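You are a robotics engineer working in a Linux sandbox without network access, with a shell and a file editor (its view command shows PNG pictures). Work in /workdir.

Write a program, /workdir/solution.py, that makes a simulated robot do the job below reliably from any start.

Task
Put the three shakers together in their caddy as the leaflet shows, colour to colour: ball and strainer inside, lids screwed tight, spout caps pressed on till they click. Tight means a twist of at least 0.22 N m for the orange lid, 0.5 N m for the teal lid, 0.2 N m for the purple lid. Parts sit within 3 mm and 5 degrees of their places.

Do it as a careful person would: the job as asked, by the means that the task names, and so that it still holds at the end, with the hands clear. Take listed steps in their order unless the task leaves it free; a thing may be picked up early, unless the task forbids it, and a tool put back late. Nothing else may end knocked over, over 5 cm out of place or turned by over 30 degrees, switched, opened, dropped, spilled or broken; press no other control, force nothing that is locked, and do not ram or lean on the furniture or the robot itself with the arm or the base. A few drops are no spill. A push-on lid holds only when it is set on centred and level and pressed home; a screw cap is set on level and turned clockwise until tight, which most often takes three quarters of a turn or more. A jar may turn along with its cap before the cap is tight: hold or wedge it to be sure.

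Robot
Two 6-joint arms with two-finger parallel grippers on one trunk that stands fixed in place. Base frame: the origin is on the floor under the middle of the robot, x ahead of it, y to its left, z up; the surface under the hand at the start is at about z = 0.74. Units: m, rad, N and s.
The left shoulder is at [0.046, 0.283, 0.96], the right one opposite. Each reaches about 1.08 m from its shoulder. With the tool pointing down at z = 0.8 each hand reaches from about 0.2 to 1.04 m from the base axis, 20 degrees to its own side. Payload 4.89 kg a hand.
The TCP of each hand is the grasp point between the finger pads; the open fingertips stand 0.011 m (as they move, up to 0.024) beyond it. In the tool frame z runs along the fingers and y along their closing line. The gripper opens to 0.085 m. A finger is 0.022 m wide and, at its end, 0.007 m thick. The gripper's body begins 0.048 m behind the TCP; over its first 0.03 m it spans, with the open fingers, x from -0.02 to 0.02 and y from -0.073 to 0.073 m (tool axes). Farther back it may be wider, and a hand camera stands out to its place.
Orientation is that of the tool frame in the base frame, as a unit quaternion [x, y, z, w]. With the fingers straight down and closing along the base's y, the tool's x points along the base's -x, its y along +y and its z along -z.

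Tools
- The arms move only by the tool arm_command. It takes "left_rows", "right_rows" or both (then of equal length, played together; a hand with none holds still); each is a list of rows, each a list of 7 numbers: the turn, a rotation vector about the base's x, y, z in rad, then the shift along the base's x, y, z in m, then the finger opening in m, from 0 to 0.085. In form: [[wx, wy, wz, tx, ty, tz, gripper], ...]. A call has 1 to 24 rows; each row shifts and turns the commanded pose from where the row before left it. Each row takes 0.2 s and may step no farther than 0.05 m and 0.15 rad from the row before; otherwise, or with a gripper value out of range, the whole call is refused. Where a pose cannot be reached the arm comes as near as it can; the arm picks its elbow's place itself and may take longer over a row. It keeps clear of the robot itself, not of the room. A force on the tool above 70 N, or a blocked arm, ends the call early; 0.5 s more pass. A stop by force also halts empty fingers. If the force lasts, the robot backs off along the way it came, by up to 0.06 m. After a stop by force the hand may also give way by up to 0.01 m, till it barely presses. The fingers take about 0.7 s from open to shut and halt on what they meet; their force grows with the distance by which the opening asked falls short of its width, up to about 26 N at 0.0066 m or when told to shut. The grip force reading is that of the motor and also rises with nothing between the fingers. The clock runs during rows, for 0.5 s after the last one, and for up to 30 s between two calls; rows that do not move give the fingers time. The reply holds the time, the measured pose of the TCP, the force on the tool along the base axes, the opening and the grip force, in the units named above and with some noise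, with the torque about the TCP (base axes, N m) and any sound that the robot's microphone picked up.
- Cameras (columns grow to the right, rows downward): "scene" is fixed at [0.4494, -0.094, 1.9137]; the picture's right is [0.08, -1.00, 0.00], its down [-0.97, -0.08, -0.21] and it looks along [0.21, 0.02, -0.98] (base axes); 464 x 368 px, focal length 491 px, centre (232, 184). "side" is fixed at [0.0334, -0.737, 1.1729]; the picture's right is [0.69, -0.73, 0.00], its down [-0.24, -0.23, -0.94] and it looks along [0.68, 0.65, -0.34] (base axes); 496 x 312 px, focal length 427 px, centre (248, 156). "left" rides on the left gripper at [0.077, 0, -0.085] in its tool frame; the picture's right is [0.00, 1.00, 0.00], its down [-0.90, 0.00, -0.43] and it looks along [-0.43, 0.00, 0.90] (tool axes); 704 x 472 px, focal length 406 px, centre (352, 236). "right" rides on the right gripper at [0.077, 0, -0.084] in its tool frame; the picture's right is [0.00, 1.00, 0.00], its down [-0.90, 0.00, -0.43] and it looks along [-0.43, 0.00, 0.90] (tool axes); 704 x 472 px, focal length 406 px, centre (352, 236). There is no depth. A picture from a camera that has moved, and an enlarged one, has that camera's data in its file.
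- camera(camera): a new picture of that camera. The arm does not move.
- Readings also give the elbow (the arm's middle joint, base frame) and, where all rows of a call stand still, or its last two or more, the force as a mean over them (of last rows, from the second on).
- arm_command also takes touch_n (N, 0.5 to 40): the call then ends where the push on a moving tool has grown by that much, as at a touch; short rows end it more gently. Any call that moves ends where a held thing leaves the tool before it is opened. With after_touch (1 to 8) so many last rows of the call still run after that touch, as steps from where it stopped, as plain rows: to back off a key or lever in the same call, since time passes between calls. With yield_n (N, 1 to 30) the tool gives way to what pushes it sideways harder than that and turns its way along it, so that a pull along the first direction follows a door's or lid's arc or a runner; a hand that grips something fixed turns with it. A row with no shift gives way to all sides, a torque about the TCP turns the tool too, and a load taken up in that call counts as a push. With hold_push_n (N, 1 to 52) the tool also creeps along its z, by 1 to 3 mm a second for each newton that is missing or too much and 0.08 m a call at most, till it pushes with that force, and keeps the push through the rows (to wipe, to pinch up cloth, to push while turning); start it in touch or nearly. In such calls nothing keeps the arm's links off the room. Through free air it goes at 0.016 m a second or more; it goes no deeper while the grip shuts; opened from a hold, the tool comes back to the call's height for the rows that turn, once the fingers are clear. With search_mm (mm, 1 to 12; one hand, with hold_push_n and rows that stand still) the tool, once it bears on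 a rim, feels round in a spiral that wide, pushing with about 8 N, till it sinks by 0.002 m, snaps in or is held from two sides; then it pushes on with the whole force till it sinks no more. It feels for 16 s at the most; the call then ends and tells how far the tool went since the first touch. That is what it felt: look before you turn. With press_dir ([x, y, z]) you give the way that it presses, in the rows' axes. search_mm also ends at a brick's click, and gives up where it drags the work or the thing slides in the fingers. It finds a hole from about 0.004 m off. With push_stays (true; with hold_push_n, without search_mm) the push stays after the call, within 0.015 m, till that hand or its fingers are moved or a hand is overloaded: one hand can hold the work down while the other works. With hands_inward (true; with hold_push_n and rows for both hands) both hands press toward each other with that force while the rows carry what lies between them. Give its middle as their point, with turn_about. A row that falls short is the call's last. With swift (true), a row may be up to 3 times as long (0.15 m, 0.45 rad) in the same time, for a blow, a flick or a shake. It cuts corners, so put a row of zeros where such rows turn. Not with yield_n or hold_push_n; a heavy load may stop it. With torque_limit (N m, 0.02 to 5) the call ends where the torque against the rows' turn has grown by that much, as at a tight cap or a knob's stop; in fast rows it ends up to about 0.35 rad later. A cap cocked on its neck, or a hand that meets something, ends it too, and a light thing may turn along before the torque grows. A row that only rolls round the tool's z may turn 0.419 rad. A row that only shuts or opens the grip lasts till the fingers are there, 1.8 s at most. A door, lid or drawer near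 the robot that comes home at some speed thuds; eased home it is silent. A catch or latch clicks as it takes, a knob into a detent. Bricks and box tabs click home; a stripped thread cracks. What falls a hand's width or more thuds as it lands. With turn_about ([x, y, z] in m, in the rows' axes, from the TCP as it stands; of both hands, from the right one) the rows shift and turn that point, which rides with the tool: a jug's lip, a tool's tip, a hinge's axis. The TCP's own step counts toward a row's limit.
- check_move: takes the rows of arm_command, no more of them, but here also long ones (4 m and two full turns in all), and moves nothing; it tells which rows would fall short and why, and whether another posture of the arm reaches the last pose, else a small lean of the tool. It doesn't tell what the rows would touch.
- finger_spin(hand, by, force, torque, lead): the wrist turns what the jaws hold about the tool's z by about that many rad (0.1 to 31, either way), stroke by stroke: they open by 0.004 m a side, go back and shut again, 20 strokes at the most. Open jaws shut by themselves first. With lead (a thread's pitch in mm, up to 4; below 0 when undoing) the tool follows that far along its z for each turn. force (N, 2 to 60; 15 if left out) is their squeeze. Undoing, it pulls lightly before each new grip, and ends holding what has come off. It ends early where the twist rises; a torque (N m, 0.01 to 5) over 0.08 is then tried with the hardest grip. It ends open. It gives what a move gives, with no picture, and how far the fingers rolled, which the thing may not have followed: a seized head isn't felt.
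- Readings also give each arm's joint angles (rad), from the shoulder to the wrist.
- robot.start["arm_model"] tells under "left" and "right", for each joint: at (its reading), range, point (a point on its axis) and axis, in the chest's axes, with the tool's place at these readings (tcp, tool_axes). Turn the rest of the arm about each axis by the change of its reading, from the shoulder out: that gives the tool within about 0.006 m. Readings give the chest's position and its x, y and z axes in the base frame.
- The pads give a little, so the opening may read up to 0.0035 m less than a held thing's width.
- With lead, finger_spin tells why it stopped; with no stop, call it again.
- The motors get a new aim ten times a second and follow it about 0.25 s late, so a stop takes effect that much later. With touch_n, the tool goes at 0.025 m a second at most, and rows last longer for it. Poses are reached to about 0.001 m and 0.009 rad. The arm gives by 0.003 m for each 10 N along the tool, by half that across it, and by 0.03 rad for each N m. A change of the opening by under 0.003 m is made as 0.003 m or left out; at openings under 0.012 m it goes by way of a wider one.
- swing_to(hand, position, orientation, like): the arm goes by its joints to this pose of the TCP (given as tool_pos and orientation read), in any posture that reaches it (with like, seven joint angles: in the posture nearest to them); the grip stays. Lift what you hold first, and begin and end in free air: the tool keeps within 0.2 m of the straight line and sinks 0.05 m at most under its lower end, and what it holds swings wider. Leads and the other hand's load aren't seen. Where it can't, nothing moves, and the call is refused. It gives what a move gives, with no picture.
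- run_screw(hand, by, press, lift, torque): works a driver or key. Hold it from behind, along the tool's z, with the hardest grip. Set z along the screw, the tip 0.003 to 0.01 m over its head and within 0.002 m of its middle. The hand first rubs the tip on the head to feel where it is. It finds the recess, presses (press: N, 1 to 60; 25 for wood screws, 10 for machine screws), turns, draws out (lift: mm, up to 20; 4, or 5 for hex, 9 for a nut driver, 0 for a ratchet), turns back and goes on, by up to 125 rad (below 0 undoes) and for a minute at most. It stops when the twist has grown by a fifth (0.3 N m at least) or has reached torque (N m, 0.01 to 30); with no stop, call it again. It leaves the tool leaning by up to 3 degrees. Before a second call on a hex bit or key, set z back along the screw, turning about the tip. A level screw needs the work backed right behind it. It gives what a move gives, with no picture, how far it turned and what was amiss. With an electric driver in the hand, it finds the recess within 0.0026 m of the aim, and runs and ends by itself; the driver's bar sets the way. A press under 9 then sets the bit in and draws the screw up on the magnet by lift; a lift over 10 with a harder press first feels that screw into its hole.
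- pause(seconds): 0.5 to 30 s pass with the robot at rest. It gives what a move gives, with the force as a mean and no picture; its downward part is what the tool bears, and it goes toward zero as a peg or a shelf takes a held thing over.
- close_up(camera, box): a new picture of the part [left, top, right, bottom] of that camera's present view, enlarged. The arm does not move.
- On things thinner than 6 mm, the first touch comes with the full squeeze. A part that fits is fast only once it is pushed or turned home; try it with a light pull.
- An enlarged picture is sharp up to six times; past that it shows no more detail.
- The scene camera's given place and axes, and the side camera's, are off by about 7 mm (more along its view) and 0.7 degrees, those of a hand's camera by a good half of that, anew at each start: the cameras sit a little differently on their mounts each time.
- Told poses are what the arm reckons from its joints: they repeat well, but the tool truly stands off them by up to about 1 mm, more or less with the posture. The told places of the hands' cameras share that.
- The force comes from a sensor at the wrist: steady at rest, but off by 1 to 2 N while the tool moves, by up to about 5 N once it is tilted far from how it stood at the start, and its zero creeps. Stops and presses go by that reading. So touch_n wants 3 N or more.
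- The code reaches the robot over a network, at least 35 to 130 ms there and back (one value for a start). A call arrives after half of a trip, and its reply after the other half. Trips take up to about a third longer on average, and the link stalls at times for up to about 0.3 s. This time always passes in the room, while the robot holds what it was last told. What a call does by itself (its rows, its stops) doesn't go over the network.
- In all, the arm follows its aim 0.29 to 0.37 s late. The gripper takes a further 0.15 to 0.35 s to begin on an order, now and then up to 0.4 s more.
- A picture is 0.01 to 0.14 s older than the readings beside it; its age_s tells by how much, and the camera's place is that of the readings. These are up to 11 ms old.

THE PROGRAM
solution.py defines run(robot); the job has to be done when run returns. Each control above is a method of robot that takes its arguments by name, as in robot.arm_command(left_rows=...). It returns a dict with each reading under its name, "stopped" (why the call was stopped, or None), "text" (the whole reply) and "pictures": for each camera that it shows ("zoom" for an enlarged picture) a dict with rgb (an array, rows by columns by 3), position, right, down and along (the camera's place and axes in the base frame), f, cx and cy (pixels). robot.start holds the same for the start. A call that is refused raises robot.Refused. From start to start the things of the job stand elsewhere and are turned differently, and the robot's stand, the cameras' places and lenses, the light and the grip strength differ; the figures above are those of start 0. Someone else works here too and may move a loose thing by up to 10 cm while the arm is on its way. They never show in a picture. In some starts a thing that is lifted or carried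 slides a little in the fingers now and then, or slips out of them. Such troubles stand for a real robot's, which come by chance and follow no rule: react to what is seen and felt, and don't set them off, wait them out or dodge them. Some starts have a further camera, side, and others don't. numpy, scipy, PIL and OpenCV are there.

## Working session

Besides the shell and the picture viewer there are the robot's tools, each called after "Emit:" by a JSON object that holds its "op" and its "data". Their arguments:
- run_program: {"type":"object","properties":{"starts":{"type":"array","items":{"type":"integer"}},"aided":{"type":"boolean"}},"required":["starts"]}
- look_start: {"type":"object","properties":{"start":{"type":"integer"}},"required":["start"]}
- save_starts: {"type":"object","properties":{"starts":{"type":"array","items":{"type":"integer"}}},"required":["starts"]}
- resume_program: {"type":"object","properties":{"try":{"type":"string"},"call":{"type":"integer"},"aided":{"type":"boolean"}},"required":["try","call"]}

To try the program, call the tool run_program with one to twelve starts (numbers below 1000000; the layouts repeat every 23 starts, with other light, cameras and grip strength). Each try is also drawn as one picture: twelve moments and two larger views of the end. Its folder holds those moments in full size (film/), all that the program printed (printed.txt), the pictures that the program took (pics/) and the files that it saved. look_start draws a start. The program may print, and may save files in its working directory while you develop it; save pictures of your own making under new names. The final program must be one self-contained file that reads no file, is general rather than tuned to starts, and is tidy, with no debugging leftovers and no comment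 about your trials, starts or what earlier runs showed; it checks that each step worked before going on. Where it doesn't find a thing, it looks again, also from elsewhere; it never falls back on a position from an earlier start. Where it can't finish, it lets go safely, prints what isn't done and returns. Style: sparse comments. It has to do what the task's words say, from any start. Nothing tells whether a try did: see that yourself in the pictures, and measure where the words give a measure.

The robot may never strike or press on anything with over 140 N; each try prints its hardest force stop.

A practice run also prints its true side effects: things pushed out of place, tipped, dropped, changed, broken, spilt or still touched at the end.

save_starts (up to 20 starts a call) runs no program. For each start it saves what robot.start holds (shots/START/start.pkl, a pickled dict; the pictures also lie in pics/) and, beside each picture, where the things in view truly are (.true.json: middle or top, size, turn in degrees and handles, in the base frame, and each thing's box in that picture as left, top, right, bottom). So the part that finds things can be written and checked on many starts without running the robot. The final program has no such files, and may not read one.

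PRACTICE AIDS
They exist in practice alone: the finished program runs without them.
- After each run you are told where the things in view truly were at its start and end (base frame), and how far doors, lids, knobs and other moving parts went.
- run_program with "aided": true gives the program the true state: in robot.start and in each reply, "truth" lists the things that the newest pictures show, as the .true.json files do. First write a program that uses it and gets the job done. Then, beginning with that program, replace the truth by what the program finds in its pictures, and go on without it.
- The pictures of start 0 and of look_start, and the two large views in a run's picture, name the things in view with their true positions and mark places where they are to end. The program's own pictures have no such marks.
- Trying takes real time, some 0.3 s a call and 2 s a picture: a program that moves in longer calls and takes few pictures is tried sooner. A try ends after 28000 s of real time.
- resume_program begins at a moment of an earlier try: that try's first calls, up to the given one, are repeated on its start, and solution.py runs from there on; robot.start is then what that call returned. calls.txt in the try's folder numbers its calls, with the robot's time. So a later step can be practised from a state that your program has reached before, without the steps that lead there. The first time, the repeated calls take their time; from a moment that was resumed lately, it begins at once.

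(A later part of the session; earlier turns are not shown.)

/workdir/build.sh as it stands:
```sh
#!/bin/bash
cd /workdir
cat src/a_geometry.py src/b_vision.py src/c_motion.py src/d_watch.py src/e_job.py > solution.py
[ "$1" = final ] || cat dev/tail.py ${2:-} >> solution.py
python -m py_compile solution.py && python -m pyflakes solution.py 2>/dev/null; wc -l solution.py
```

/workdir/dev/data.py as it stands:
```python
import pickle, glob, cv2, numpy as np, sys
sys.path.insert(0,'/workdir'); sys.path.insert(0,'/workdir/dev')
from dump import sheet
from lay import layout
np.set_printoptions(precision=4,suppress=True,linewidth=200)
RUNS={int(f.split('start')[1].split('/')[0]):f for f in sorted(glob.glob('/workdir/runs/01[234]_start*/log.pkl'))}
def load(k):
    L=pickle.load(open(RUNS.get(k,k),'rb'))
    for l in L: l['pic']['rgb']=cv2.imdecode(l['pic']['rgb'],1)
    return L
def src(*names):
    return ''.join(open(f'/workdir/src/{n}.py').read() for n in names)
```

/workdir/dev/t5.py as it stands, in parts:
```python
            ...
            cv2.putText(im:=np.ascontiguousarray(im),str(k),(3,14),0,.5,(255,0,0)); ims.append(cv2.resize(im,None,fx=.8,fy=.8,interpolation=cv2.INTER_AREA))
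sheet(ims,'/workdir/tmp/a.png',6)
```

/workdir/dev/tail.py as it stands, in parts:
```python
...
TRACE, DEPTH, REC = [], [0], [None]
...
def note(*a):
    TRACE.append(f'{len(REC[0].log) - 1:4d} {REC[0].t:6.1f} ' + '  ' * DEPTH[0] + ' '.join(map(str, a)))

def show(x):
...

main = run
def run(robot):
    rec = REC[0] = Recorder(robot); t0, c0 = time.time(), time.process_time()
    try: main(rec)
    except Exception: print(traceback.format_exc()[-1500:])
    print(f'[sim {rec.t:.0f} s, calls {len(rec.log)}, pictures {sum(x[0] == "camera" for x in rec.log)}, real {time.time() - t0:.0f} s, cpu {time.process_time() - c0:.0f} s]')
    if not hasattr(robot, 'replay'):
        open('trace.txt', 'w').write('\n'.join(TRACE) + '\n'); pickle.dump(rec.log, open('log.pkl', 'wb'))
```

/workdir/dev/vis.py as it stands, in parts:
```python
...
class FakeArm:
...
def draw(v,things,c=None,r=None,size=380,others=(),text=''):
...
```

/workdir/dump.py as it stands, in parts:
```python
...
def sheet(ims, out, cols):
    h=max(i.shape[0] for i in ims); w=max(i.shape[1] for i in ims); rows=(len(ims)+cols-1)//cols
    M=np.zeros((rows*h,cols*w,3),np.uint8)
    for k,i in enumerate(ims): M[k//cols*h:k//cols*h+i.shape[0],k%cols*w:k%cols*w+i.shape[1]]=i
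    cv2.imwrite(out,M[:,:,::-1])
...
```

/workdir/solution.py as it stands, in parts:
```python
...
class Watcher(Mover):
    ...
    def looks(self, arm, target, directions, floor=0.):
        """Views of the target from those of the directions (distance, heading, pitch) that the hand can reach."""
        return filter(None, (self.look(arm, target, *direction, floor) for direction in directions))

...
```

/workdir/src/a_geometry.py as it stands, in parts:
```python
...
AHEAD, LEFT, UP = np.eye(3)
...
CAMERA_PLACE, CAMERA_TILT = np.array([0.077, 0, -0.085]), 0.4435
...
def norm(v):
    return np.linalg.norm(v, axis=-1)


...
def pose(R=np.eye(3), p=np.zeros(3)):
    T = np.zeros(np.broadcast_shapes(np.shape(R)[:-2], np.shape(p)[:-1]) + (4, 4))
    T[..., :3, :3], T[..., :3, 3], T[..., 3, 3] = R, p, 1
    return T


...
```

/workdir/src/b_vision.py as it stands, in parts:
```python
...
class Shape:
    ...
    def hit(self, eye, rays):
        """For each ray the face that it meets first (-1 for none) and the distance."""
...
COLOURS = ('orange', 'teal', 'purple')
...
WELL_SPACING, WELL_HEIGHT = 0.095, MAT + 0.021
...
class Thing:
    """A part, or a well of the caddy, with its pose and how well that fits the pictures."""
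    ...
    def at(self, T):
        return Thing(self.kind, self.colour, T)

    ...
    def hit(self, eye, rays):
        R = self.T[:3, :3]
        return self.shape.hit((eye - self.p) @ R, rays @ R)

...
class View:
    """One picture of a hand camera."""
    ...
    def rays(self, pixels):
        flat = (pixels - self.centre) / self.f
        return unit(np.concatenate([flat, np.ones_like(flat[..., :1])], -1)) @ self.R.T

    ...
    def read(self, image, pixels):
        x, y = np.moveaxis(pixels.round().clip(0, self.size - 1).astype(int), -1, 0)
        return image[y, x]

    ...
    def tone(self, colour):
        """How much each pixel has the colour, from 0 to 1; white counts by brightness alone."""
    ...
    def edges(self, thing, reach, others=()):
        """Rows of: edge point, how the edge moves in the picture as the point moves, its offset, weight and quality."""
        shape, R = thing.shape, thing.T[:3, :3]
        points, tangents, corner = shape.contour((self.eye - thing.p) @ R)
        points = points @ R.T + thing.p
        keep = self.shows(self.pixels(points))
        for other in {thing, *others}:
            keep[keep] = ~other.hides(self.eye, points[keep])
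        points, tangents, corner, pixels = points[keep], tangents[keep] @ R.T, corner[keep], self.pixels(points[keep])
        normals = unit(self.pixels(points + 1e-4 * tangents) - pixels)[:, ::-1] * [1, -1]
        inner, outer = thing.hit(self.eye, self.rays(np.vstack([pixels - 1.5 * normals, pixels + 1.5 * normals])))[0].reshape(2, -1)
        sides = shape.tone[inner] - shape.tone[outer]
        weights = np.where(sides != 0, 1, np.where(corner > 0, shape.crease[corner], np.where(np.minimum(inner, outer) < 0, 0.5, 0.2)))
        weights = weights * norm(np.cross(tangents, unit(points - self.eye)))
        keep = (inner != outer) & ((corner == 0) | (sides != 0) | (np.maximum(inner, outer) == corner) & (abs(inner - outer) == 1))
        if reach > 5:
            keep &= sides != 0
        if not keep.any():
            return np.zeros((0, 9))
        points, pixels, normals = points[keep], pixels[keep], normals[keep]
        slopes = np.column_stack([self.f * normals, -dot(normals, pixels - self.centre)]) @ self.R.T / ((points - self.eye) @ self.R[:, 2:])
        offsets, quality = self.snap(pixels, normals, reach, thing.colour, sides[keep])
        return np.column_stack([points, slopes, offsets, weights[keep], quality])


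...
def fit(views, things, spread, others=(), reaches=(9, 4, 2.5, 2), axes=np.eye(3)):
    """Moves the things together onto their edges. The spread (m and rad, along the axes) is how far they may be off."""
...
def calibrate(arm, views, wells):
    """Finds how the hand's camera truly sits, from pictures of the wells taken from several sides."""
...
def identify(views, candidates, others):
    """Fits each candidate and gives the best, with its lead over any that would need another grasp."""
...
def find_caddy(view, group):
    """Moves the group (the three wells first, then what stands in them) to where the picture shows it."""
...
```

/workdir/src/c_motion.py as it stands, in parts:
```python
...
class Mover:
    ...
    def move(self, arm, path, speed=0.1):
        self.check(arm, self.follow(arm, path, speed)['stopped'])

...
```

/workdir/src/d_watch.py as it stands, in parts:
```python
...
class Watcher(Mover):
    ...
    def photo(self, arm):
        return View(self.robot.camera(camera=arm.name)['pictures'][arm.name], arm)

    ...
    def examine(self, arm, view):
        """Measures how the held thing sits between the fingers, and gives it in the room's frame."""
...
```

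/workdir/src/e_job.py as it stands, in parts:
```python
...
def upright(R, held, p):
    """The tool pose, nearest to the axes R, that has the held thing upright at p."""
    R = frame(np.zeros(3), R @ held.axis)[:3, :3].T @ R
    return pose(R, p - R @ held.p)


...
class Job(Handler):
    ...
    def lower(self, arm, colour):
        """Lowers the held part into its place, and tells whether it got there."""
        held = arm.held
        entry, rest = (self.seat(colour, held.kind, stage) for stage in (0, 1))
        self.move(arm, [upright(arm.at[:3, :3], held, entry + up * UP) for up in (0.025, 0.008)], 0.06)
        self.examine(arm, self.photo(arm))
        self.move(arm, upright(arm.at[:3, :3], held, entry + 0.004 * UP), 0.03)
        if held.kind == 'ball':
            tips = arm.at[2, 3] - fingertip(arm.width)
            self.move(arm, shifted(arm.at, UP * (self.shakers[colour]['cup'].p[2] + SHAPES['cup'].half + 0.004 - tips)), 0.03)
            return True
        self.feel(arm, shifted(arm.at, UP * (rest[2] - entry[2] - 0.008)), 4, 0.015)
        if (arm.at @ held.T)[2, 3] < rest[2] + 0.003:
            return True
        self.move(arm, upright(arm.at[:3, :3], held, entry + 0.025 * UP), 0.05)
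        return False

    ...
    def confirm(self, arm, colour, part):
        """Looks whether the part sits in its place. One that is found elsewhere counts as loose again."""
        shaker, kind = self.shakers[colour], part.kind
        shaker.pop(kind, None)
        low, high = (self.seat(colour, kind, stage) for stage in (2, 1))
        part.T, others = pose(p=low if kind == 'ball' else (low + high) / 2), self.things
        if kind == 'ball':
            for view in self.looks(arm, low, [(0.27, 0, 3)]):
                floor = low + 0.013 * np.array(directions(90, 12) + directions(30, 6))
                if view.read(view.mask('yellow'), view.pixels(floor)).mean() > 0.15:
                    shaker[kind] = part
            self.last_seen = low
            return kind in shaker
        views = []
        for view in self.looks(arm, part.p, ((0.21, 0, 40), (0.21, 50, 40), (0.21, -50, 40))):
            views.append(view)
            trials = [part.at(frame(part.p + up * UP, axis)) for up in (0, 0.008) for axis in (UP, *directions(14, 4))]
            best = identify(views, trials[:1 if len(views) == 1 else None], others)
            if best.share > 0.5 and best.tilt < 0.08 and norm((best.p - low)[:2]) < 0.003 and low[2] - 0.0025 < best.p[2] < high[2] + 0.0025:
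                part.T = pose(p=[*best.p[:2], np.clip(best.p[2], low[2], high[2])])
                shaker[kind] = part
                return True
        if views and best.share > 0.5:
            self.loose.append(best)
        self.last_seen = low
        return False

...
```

```bash
cd /workdir; sed -i "s/if not hasattr(robot, 'replay'):/if 'REPLAY' not in globals():/" dev/tail.py; grep camera runs/014_start2/calls.txt | awk '{printf "%s(%s) ", $1, $2}' | fold -w 200 | head -16; cat dump.py | head -40; cat runs/014_start2/pics/$(ls runs/014_start2/pics | grep json | sed -n 50p)
```

```text
3(6.3) 5(9.8) 7(13.3) 9(16.5) 11(19.7) 13(23.5) 15(26.0) 18(32.7) 20(36.2) 22(39.4) 24(42.6) 26(46.4) 28(48.9) 30(59.5) 32(64.1) 35(68.3) 40(77.1) 42(81.2) 44(83.3) 51(93.8) 53(97.3) 55(101.6) 58(105.
8) 63(114.5) 65(118.1) 67(120.3) 74(130.6) 76(133.2) 78(137.6) 81(142.2) 86(150.8) 88(155.2) 90(157.3) 97(168.3) 100(180.3) 102(184.9) 105(190.7) 110(199.2) 112(202.8) 114(204.9) 121(213.4) 123(218.6)
 125(223.2) 128(227.6) 133(236.4) 135(239.4) 137(241.6) 144(250.0) 146(253.6) 148(258.2) 151(264.1) 156(271.9) 158(274.5) 160(276.7) 167(285.2) 170(292.9) 172(297.1) 175(301.3) 180(309.1) 182(312.6) 1
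84(314.8) 191(324.3) 193(327.6) 195(332.1) 198(336.7) 203(344.9) 205(348.3) 207(350.6) 214(359.8) 216(362.6) 218(366.8) 221(371.0) 226(378.6) 228(382.4) 230(384.6) 237(393.9) 240(405.4) 242(410.0) 245
(414.5) 250(423.0) 252(427.1) 254(429.3) 261(438.3) 263(443.8) 265(448.6) 268(453.9) 273(462.4) 275(466.4) 277(468.6) 284(477.6) 286(483.4) 288(487.5) 291(491.6) 296(500.3) 298(504.3) 300(506.5) 307(5
15.6) 310(519.1) 313(525.1) 318(534.1) 320(538.0) 325(547.3) 331(562.3) 335(573.4) 338(578.0) 362(601.8) 369(619.5) 372(625.3) 377(634.1) 379(638.0) 384(647.1) 390(663.5) 394(673.5) 397(678.2) 422(702
.5) 430(721.5) 433(727.3) 438(736.4) 440(740.4) 445(749.6) 450(763.0) 454(773.7) 457(778.3) 480(801.0) 488(822.6) 490(827.2) 493(832.9) 498(840.7) 500(843.3) 502(845.8) 504(849.4) 506(851.9) 508(855.1
) 510(857.6) 512(860.8) 514(863.1) 524(885.1) 526(889.5) 529(893.2) 534(901.2) 536(905.2) 538(907.5) 547(923.7) 549(928.1) 552(932.1) 557(940.6) 559(944.4) 561(946.7) 573(961.1) 575(963.8) 577(968.4) 
581(979.2) 583(981.6) 585(984.8) 587(987.5) 590(993.7) 593(1000.3) 595(1003.1) 598(1009.1) 600(1011.8) 603(1018.4) 605(1022.3) 607(1026.9) 610(1033.7) 612(1037.8) 615(1043.4) 618(1048.1) 621(1053.5) 6
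23(1056.1) 626(1061.1) 628(1063.7) 631(1069.1) 633(1073.0) 636(1078.8) 638(1082.8) 641(1088.7) 643(1090.9) 645(1094.9) 647(1097.5) 650(1104.5) 653(1112.4) 655(1115.5) 658(1123.0) 660(1126.1) 663(1132.
8) 665(1137.3) 667(1141.7) 670(1150.7) 672(1155.7) 675(1162.4) 678(1169.3) 681(1176.2) 683(1178.9) 686(1186.5) 688(1190.3) 691(1198.0) 693(1202.1) 696(1209.4) 698(1214.2) 701(1221.2) 703(1225.6) 706(1
231.9) 711(1240.4) 713(1243.0) 715(1245.5) 717(1249.7) 719(1252.2) 721(1256.5) 723(1258.8) 725(1264.2) 727(1266.5) 736(1291.4) 738(1295.6) 741(1299.5) 746(1307.3) 748(1311.2) 750(1313.5) 763(1329.5) 7
65(1331.5) 767(1335.3) 771(1346.4) 773(1349.2) 775(1352.0) 777(1355.3) 779(1358.4) 781(1361.1) 783(1363.8) 785(1367.6) 787(1372.0) 790(1378.0) 792(1380.0) 795(1386.4) 798(1392.0) 801(1398.2) 803(1400.
8) 806(1407.0) 808(1411.1) 811(1417.7) 813(1421.6) 816(1426.3) 818(1428.2) 820(1430.7) 822(1433.4) 824(1437.3) 827(1442.9) 829(1445.7) 831(1449.2) 833(1453.8) 835(1456.7) 837(1459.9) 839(1462.7) 841(1
467.0) 843(1471.4) 846(1478.8) 848(1480.7) 851(1488.6) 854(1495.3) 857(1502.2) 859(1505.2) 862(1512.9) 864(1517.3) 867(1525.1) 869(1529.2) 872(1535.7) 874(1537.7) 876(1540.5) 878(1544.2) 880(1549.0) 8
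83(1555.4) 885(1559.7) 889(1571.2) 894(1579.3) 896(1585.2) 898(1587.5) 907(1607.5) 909(1611.2) 912(1615.2) 917(1623.8) 919(1626.7) 921(1629.0) 930(1643.5) 932(1647.2) 935(1651.9) 940(1659.9) 942(1662.
import sys, pickle, cv2, numpy as np
# usage: dump.py log.pkl out cols scale idx|tag...
def rgb(p):
    return p['rgb'] if p['rgb'].ndim == 3 else cv2.imdecode(p['rgb'], 1)
def sheet(ims, out, cols):
    h=max(i.shape[0] for i in ims); w=max(i.shape[1] for i in ims); rows=(len(ims)+cols-1)//cols
    M=np.zeros((rows*h,cols*w,3),np.uint8)
    for k,i in enumerate(ims): M[k//cols*h:k//cols*h+i.shape[0],k%cols*w:k%cols*w+i.shape[1]]=i
    cv2.imwrite(out,M[:,:,::-1])
if __name__ == '__main__':
    L=pickle.load(open(sys.argv[1],'rb')); out,cols,sc=sys.argv[2],int(sys.argv[3]),float(sys.argv[4])
    idx=[j for a in sys.argv[5:] for j in ([int(a)] if a.lstrip('-').isdigit() else [i for i,l in enumerate(L) if a in l['tag']])] or range(len(L))
    ims=[]
    for i in idx:
        im=cv2.resize(rgb(L[i]['pic']),None,fx=sc,fy=sc,interpolation=cv2.INTER_AREA if sc<1 else cv2.INTER_CUBIC)
        cv2.putText(im,f"{i} {L[i]['tag']}",(3,12),cv2.FONT_HERSHEY_SIMPLEX,0.45,(255,0,0),1); ims.append(im)
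    sheet(ims,out,cols)
{"position": [0.4572, -0.3928, 1.067], "right": [0.0007, 1.0, 0.0052], "down": [0.9401, -0.0024, 0.341], "along": [0.341, 0.0046, -0.9401], "f": 405.9, "cx": 352.0, "cy": 236.0, "age_s": 0.05}
```

```bash
cd /workdir; cat > dev/pics.py <<'EOF'
import sys, glob, cv2, numpy as np
sys.path.insert(0,'/workdir'); from dump import sheet
# pics.py run cols scale n n n ...   (optional crop=l,t,r,b)
run=sys.argv[1]; cols=int(sys.argv[2]); sc=float(sys.argv[3]); ims=[]; crop=None
for a in sys.argv[4:]:
    if a.startswith('crop='): crop=list(map(int,a[5:].split(','))); continue
    f=sorted(glob.glob(f'/workdir/runs/{run}/pics/{int(a):03d}_*.png'))[0]
    im=cv2.imread(f)[:,:,::-1]
    if crop: im=im[crop[1]:crop[3],crop[0]:crop[2]]
    im=cv2.resize(im,None,fx=sc,fy=sc,interpolation=cv2.INTER_AREA if sc<1 else cv2.INTER_CUBIC)
    cv2.putText(im,a,(3,14),0,.5,(255,0,0),1,cv2.LINE_AA); ims.append(im)
sheet(ims,'/workdir/tmp/a.png',cols)
EOF
python dev/pics.py 014_start2 4 0.5 488 490 493 498 500 502 504 536 538 561 573 575 577 30 40 42
```

```text
Traceback (most recent call last):
  File "/workdir/dev/pics.py", line 7, in <module>
    f=sorted(glob.glob(f'/workdir/runs/{run}/pics/{int(a):03d}_*.png'))[0]
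      ~~~~~~~~~~~~~~~~~~~~~~~~~~~~~~~~~~~~~~~~~~~~~~~~~~~~~~~~~~~~~~~~~^^^
IndexError: list index out of range
```

View /workdir/tmp/a.png

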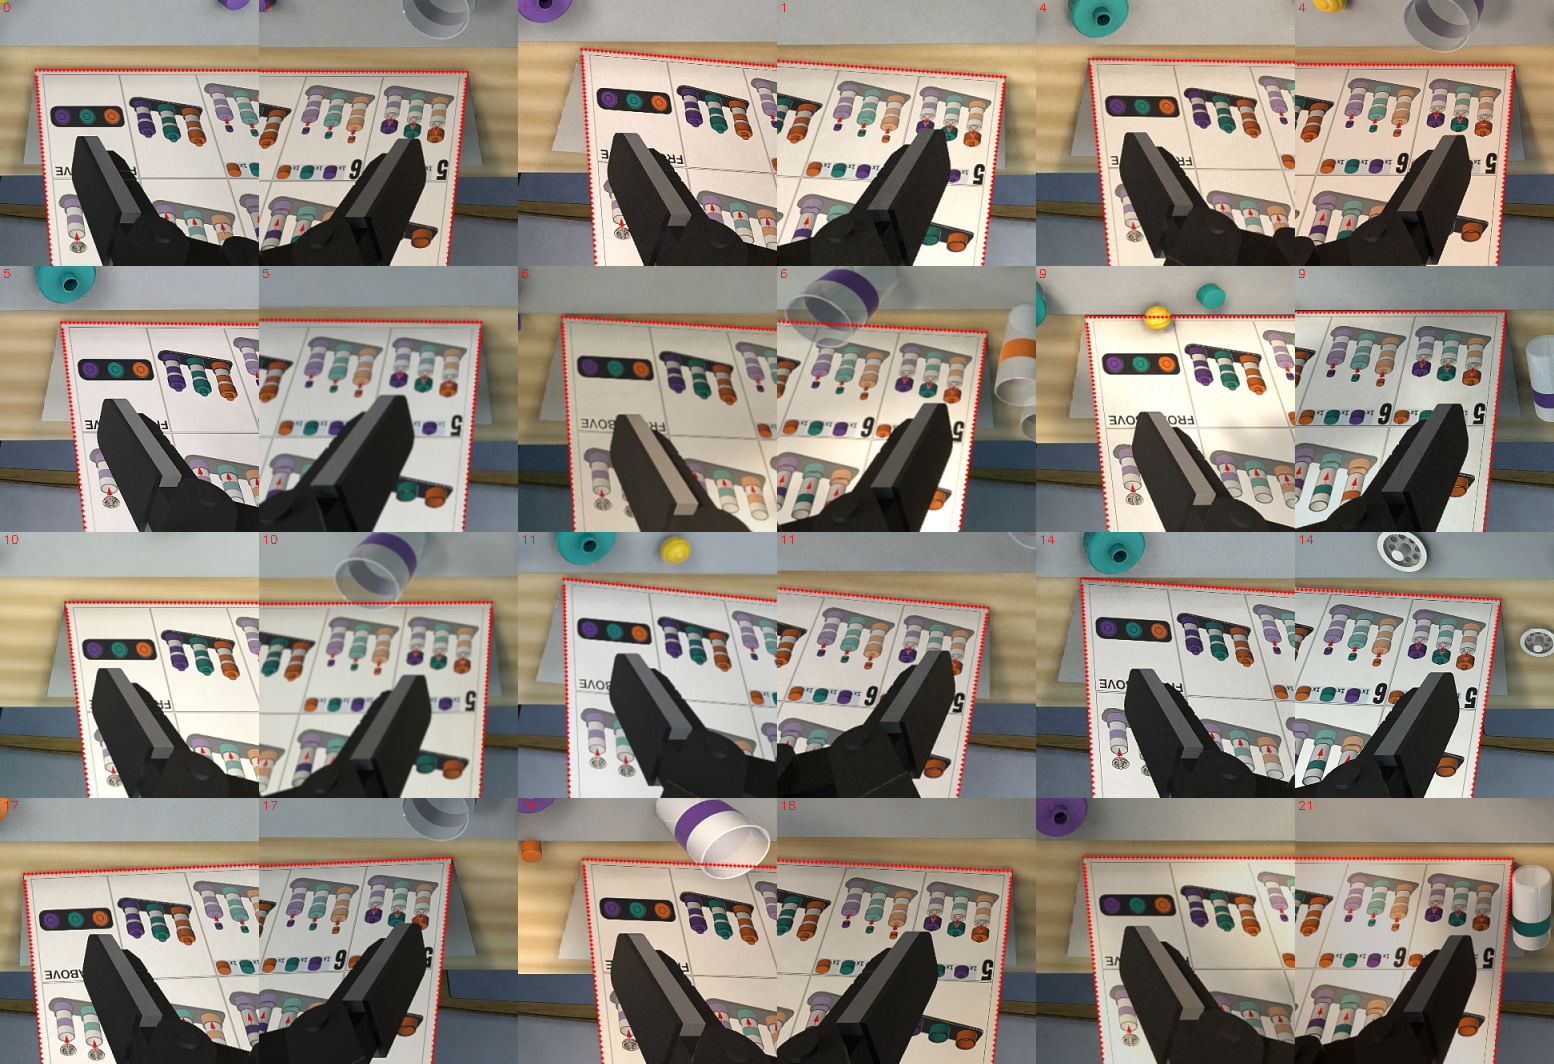

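```bash
cd /workdir; ls runs/014_start2/pics | grep png | tr '\n' ' ' | cut -c1-400; echo; ls runs/014_start2/pics | grep png | tail -3
```

```text
000_left.png 000_right.png 000_scene.png 000_side.png 004_right.png 006_right.png 009_right.png 011_right.png 014_right.png 016_right.png 019_right.png 023_left.png 025_left.png 028_left.png 030_left.png 033_left.png 035_left.png 038_left.png 040_left.png 044_left.png 050_left.png 053_left.png 055_left.png 064_left.png 066_left.png 069_left.png 072_left.png 079_left.png 081_left.png 083_left.png 0

994_left.png
996_left.png
999_left.png
```

```bash
cd /workdir; cat > dev/pics.py <<'EOF'
import sys, glob, cv2, json, os, numpy as np
sys.path.insert(0,'/workdir'); from dump import sheet
def files(run):
    F=sorted((f for f in glob.glob(f'/workdir/runs/{run}/pics/*.png') if not os.path.basename(f).startswith('000')), key=lambda f:int(os.path.basename(f).split('_')[0]))
    C=[int(l.split()[0]) for l in open(f'/workdir/runs/{run}/calls.txt') if 'camera' in l]
    return dict(zip(C[::-1],F[::-1]))
if __name__=='__main__':
    run=sys.argv[1]; cols=int(sys.argv[2]); sc=float(sys.argv[3]); ims=[]; crop=None; F=files(run)
    for a in sys.argv[4:]:
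        if a.startswith('crop='): crop=list(map(int,a[5:].split(','))); continue
        for n in ([k for k in sorted(F) if int(a.split('-')[0])<=k<=int(a.split('-')[1])] if '-' in a else [int(a)]):
            im=cv2.imread(F[n])[:,:,::-1]
            if crop: im=im[crop[1]:crop[3],crop[0]:crop[2]]
            im=cv2.resize(im,None,fx=sc,fy=sc,interpolation=cv2.INTER_AREA if sc<1 else cv2.INTER_CUBIC)
            cv2.putText(im,str(n),(3,14),0,.5,(255,0,0),1,cv2.LINE_AA); ims.append(im)
    sheet(ims,'/workdir/tmp/a.png',cols)
EOF
python dev/pics.py 014_start2 4 0.5 488 490 493 498 500 502 504 536 538 561 573 575 577 30 40 42
```

```text
(no output)
```

View /workdir/tmp/a.png

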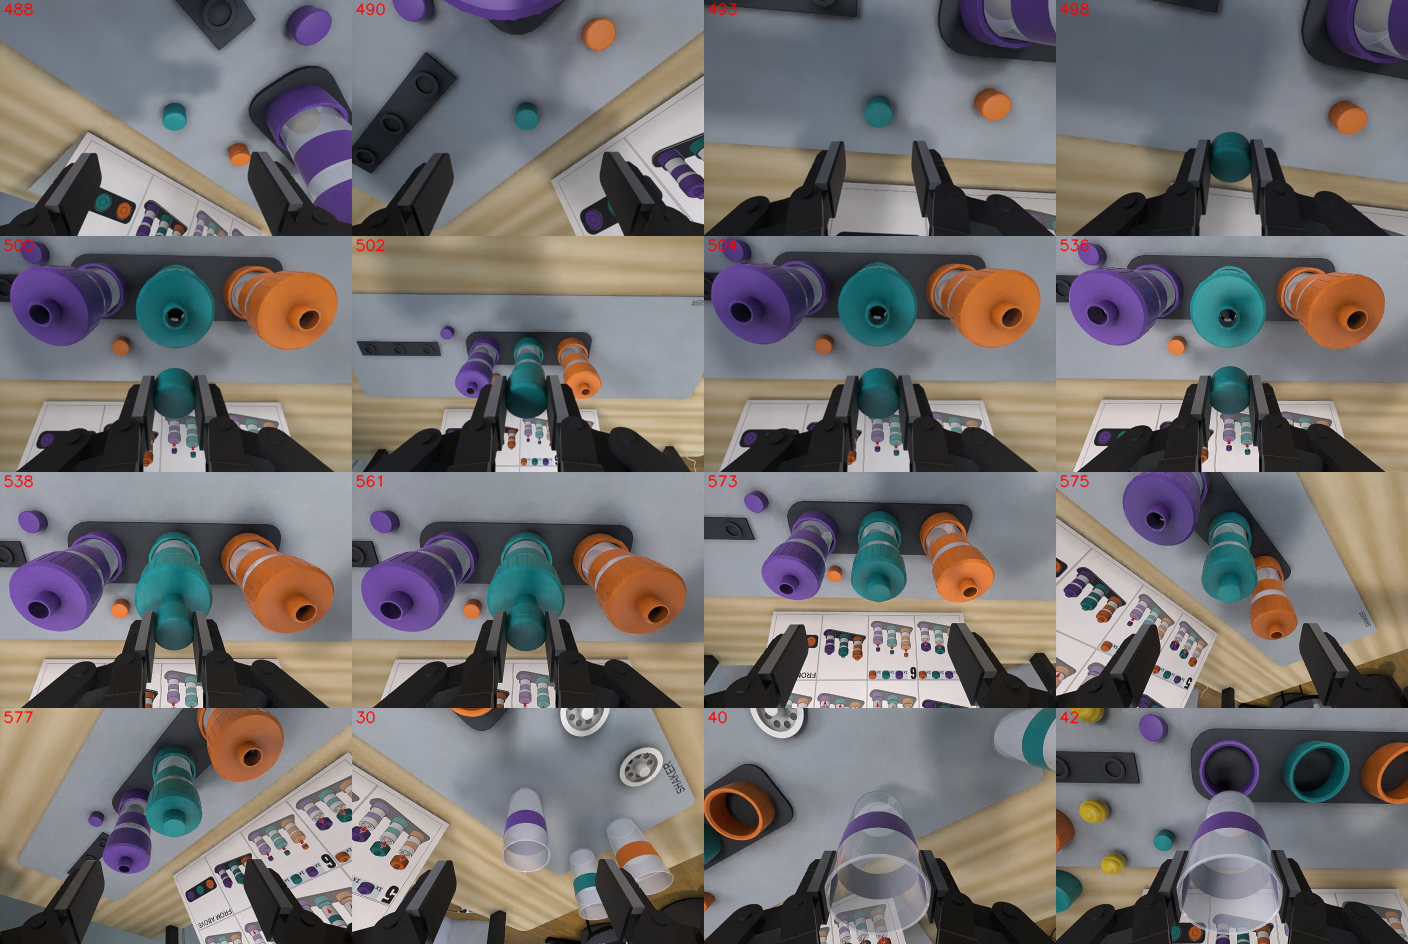

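```bash
cd /workdir; python - <<'EOF'
import re
p='src/b_vision.py'; s=open(p).read()
old=s[s.index("        inner, outer = thing.hit(self.eye, self.rays(np.vstack([pixels - 1.5"):s.index("        weights = weights * norm(np.cross(tangents")]
new='''        rays = self.rays(np.vstack([pixels - 1.5 * normals, pixels + 1.5 * normals]))
        inner, outer = faces = thing.hit(self.eye, rays)[0].reshape(2, -1)
        tones = shape.tone[faces]
        weights = np.where(corner > 0, shape.crease[corner], np.where(faces.min(0) < 0, 0.5, 0.2))
        for other in {other for other in others if other.colour == thing.colour and norm(other.p - thing.p) < 0.15} - {thing}:
            alike = (faces < 0) & (other.shape.tone[other.hit(self.eye, rays)[0]] > 0).reshape(2, -1)
            tones[alike], weights[alike.any(0)] = 1, 0.1
        sides = tones[0] - tones[1]
        weights[sides != 0] = 1
'''
s=s.replace(old,new); open(p,'w').write(s)
p='src/e_job.py'; s=open(p).read()
s=s.replace('''        self.move(arm, [upright(arm.at[:3, :3], held, entry + up * UP) for up in (0.025, 0.008)], 0.06)
        self.examine(arm, self.photo(arm))
        self.move(arm, upright(arm.at[:3, :3], held, entry + 0.004 * UP), 0.03)
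''','''        self.move(arm, [upright(arm.at[:3, :3], held, entry + up * UP) for up in (0.025, 0.012, 0.004)], np.array([0.06, 0.05, 0.03]))
''')
open(p,'w').write(s)
EOF
cat > dev/pv.py <<'EOF'
# views from a run's pictures alone
from vis import *
from pics import files
import json
def pview(run,n,arm,width=.085):
    f=files(run)[n]; p=json.load(open(f[:-3]+'json')); p['rgb']=cv2.imread(f)[:,:,::-1].copy()
    T=pose(Rotation.from_matrix(np.column_stack([p[k] for k in('right','down','along')])).as_matrix(),p['position'])
    c,s=np.cos(CAMERA_TILT),np.sin(CAMERA_TILT)
    arm.at=T@np.linalg.inv(pose(np.array([[0,1,0],[-c,0,-s],[-s,0,c]]).T,CAMERA_PLACE)); arm.width=width
    v=View(p,arm); v.rgb=p['rgb']; return v
EOF
cat > tmp/t.py <<'EOF'
import sys; sys.path.insert(0,'/workdir/dev')
from pv import *
R='014_start2'; arm=FakeArm('right')
wells=[Thing('well',c,pose(p=[0,WELL_SPACING*(1-i),WELL_HEIGHT])) for i,c in enumerate(COLOURS)]
print(find_caddy(pview(R,3,arm),wells), calibrate(arm,[pview(R,n,arm) for n in (5,7,9,11)],wells), arm.mount)
XY=[(.587,-.061),(.585,-.156),(.582,-.251)]
def group():
    G=[Thing('well',c,pose(p=[*xy,.769])) for c,xy in zip(COLOURS,XY)]
    for k,z in (('cup',.809),('strainer',.867),('lid',.8745)):
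        G+=[Thing(k,c if k!='strainer' else 'white',pose(p=[*xy,z])) for c,xy in zip(COLOURS,XY)]
    return G
ims=[]
for n in (500,504,573,575,577):
    v=pview(R,n,arm,.0256 if n<570 else .085); G=group()
    sh=fit([v],G,(0.004, 0.004, 1e-4, 1e-4, 1e-4, 0.02)); print(n,round(sh,2),G[1].p)
    if n>570:
        for i in range(3):
            cap=Thing('cap',COLOURS[i],pose(p=[*G[i].p[:2],.8935])); b=identify([v],[cap],G); print('   cap',i,round(b.share,2),round(b.score,1),b.p-G[i].p,np.degrees(b.tilt).round(1))
            if i==1: keep=b
        G.append(keep)
    ims.append(draw(v,G,G[1].p+.09*UP,.08,500,text=str(n)))
sheet(ims,'/workdir/tmp/a.png',3)
EOF
python tmp/t.py
```

```text
True 0.875340831736041 [ 0.0008  0.0009  0.004  -0.0026  0.0013  0.0056]
500 0.69 [ 0.5839 -0.1552  0.7689]
504 0.68 [ 0.5838 -0.1552  0.7688]
573 0.35 [ 0.5849 -0.1579  0.7688]
   cap 0 0.18 -1.7 [-0.0069 -0.0052  0.1244] 2.7
   cap 1 0.36 0.4 [-0.0003 -0.0002  0.1227] 5.1
   cap 2 0.15 -2.1 [-0.0055  0.0049  0.1244] 1.4
575 0.39 [ 0.5854 -0.1566  0.7689]
   cap 0 0.08 -8.3 [0.001  0.0028 0.1245] 7.3
   cap 1 0.49 1.9 [-0.0005 -0.0008  0.1225] 3.2
   cap 2 0.11 -2.7 [-0.     -0.0003  0.1246] 5.5
577 0.39 [ 0.5832 -0.1579  0.7688]
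   cap 0 0.13 -2.4 [0.0002 0.0007 0.1246] 5.0
   cap 1 0.66 4.8 [ 0.0012 -0.0012  0.1208] 4.6
   cap 2 0.14 -6.0 [0.0005 0.0008 0.1246] 7.2
```

View /workdir/tmp/a.png

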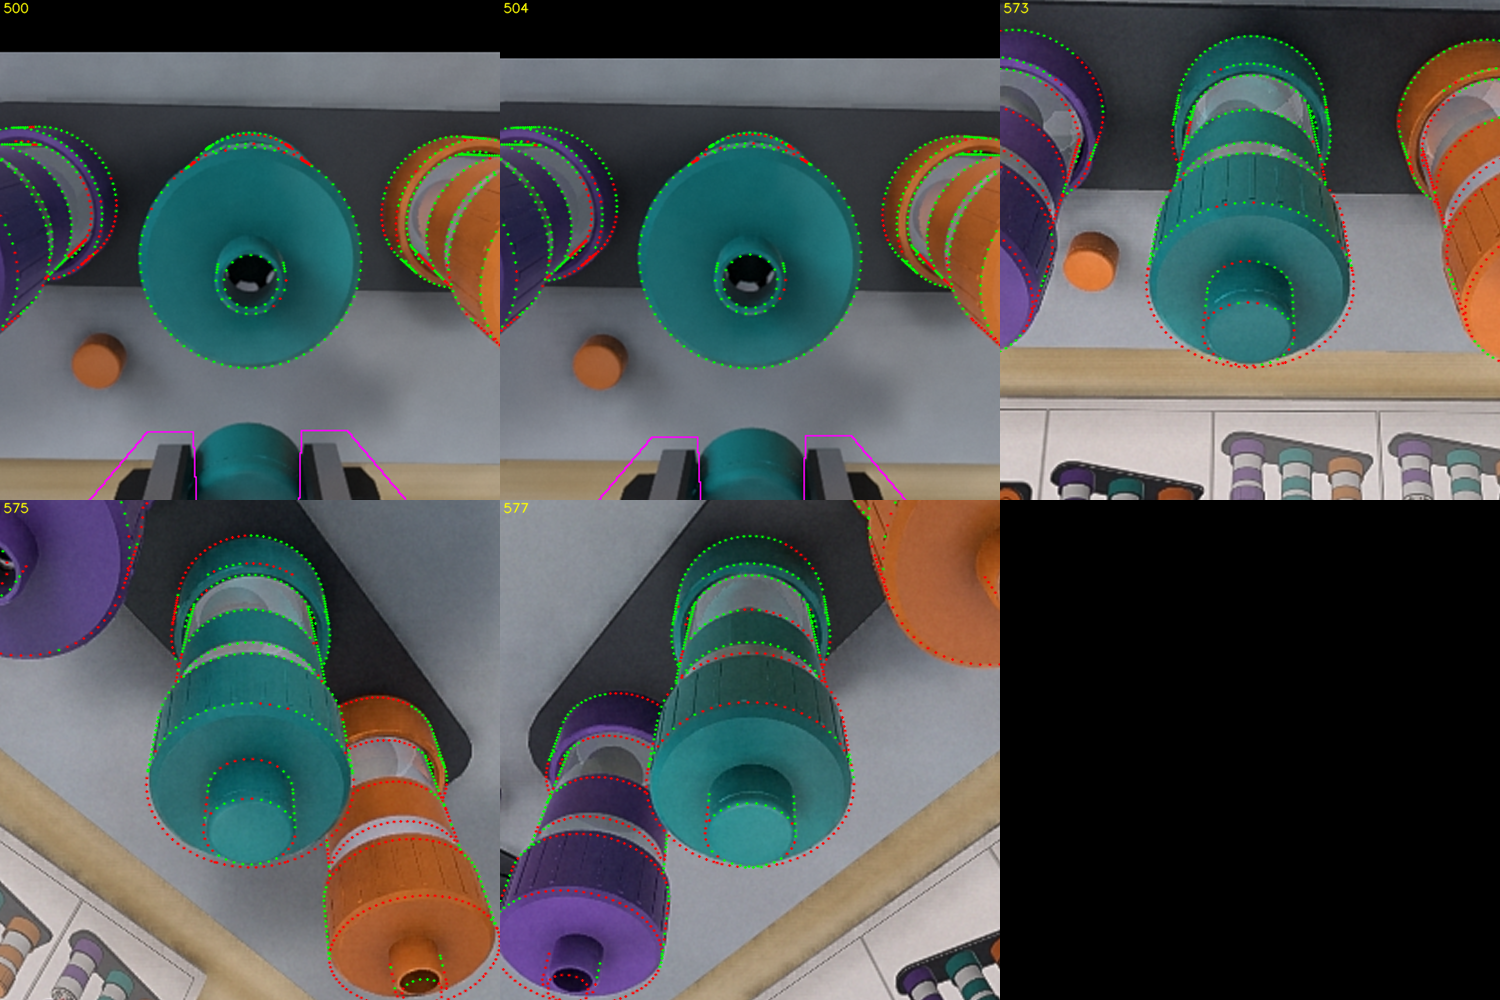

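```bash
cd /workdir; python - <<'EOF'
p='tmp/t.py'; s=open(p).read()
s=s.replace("XY=[","L=FakeArm('left'); print(calibrate(L,[pview(R,n,L) for n in (18,20,22,24)],wells),L.mount)\nXY=[",1)
s=s.replace("(500,504,573,575,577)","(573,575,577,771,773,775,1030,1032)").replace("v=pview(R,n,arm,","if n not in files(R): continue\n    v=pview(R,n,L if 'left' in files(R)[n] else arm,").replace("if i==1: keep=b","if i==(1 if n<700 else 2): keep=b").replace("G[1].p+.09","keep.p-.03")
open(p,'w').write(s)
EOF
python tmp/t.py
```

```text
True 0.875340831736041 [ 0.0008  0.0009  0.004  -0.0026  0.0013  0.0056]
0.91242765404499 [ 0.0005  0.0002 -0.0025 -0.0075  0.0075  0.0061]
573 0.72 [ 0.5837 -0.1564  0.7689]
   cap 0 0.49 2.0 [-0.002  -0.0028  0.1244] 13.8
   cap 1 0.59 3.9 [ 0.0001 -0.0004  0.1241] 6.6
   cap 2 0.46 1.4 [-0.0019  0.0016  0.1243] 14.0
575 0.7 [ 0.5838 -0.1565  0.7689]
   cap 0 0.42 0.9 [-0.0044 -0.0107  0.1245] 7.6
   cap 1 0.66 5.2 [ 0.     -0.0001  0.1238] 3.9
   cap 2 0.13 -2.4 [0.0004 0.0003 0.1245] 5.4
577 0.71 [ 0.5838 -0.1563  0.7691]
   cap 0 0.13 -2.4 [ 0.0001 -0.0003  0.1243] 4.9
   cap 1 0.68 5.7 [ 0.0001 -0.0005  0.1239] 3.6
   cap 2 0.41 0.8 [-0.0057  0.0094  0.1245] 15.4
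771 0.7 [ 0.5839 -0.1552  0.769 ]
   cap 0 0.0 0.0 [0.     0.     0.1245] 0.0
   cap 1 0.59 3.5 [-0.0002 -0.001   0.1256] 3.0
   cap 2 0.0 0.0 [0.     0.     0.1245] 0.0
773 0.63 [ 0.583  -0.1554  0.7689]
   cap 0 0.0 0.0 [0.     0.     0.1246] 0.0
   cap 1 0.0 0.0 [0.     0.     0.1246] 0.0
   cap 2 0.72 6.3 [-0.0002 -0.0003  0.1239] 3.5
775 0.63 [ 0.5842 -0.1556  0.769 ]
   cap 0 0.12 -2.5 [0.0001 0.0008 0.1246] 6.2
   cap 1 0.44 1.3 [-0.     -0.0002  0.1242] 0.1
   cap 2 0.54 2.5 [-0.0001 -0.0003  0.1232] 4.8
1030 0.67 [ 0.5837 -0.1548  0.7689]
   cap 0 0.0 0.0 [0.     0.     0.1246] 0.0
   cap 1 0.0 0.0 [0.     0.     0.1246] 0.0
   cap 2 0.45 1.3 [-0.0008 -0.0008  0.1241] 2.8
```

View /workdir/tmp/a.png

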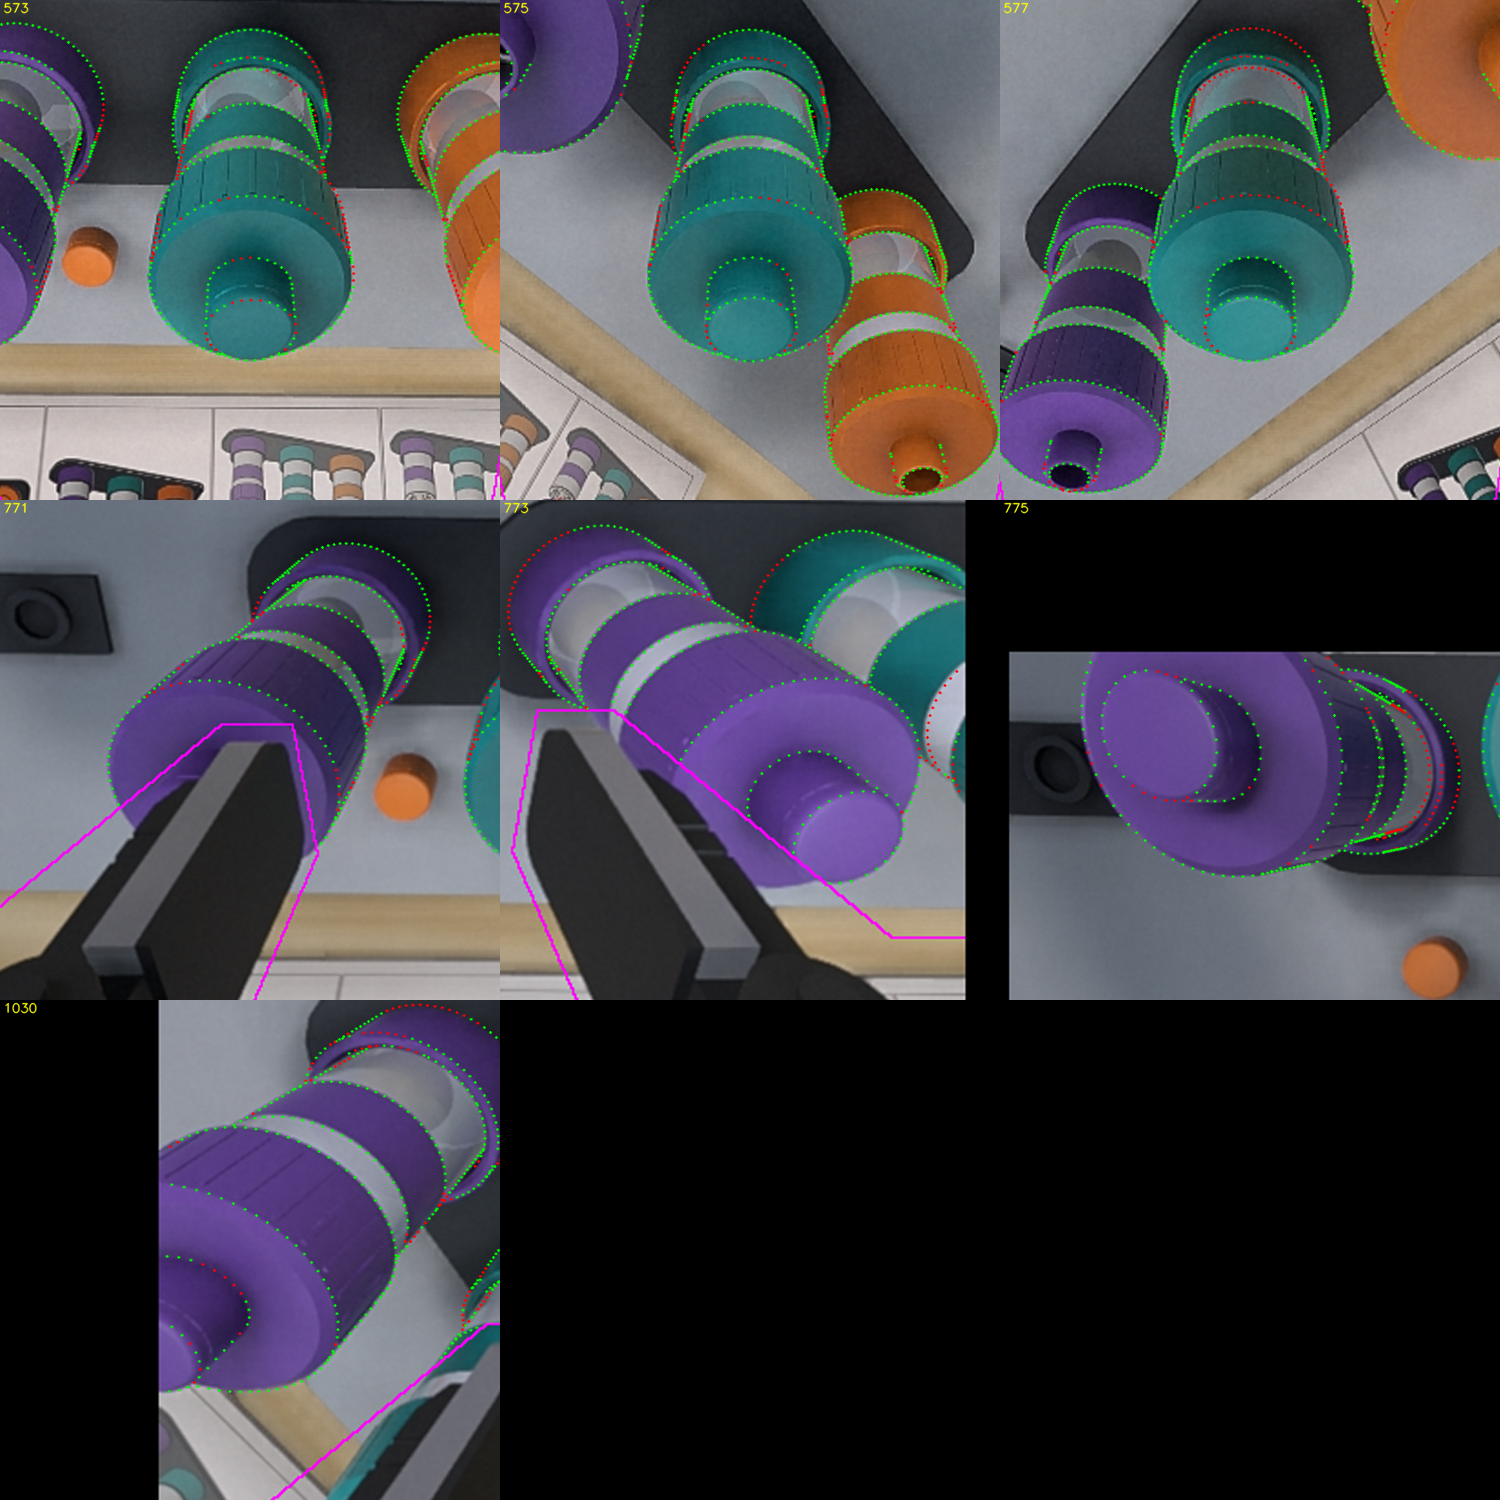

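```bash
cd /workdir; python - <<'EOF'
p='src/e_job.py'; s=open(p).read()
s=s.replace("for view in self.looks(arm, part.p, ((0.21, 0, 40), (0.21, 50, 40), (0.21, -50, 40))):","for view in self.looks(arm, part.p, [(0.21, heading, 70 if kind in ('lid', 'cap') else 40) for heading in (0, 40, -40)]):")
s=s.replace("if best.share > 0.5 and best.tilt < 0.08 and norm((best.p - low)[:2]) < 0.003 and low[2] - 0.0025 < best.p[2] < high[2] + 0.0025:",
"level = best.tilt * max(part.shape.radius, part.shape.half) < 0.0025\n            if best.share > 0.5 and level and norm((best.p - low)[:2]) < 0.003 and low[2] - 0.0025 < best.p[2] < high[2] + 0.0025:")
open(p,'w').write(s)
p='dev/tail.py'; s=open(p).read()
s=s.replace("main = run\n","""_identify = identify
def identify(views, candidates, others):
    best = _identify(views, candidates, others)
    if DEPTH[0] and any(x in ''.join(traceback.format_stack(limit=3)[-2:-1]) for x in ('in confirm', 'in study')): note('id', len(views), show(best), f'lead {best.lead:.0f}')
    return best

main = run
""")
open(p,'w').write(s)
EOF
cat > dev/replay.py <<'EOF'
# open-loop replay of a recorded try through the present source
import sys, pickle, cv2, numpy as np
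sys.path.insert(0,'/workdir/dev'); from pics import files
class End(BaseException): pass
class Replay:
    class Refused(Exception): pass
    def __init__(s,run,stop=None):
        s.log=pickle.load(open(f'/workdir/runs/{run}/log.pkl','rb')); s.start=s.log[0][2]; s.i=0; s.stop=stop or len(s.log)-1
        s.F=dict(zip([i for i,x in enumerate(s.log) if x[0]=='camera'][::-1],list(files(run).values())))
    def __getattr__(s,name):
        def call(**k):
            s.i+=1
            if s.i>s.stop: raise End('stop')
            n,k0,r=s.log[s.i]
            if n!=name or set(k)!=set(k0): raise End(f'diverged at {s.i}: {name} {list(k)} vs {n} {list(k0)}')
            if isinstance(r,str): raise s.Refused(r)
            if n=='camera':
                r=dict(r); c=k['camera']; r['pictures']={c:dict(r['pictures'][c],rgb=cv2.imread(s.F[s.i])[:,:,::-1].copy())}
            return r
        return call
def play(run,stop=None,own=True):
    G={'REPLAY':1,'__name__':'sol'}
    exec(compile(open(f'/workdir/runs/{run}/solution.py' if own else '/workdir/solution.py').read(),'sol','exec'),G)
    jobs=[]; init=G['Job'].__init__
    def new(self,r): init(self,r); jobs.append(self)
    G['Job'].__init__=new
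    try: G['run'](Replay(run,stop))
    except End as e:
        print(e); tb=e.__traceback__; G['frames']={}
        while tb: G['frames'][tb.tb_frame.f_code.co_name]=tb.tb_frame.f_locals; tb=tb.tb_next
    return jobs[0],G
EOF
./build.sh
```

```text
1461 solution.py
```

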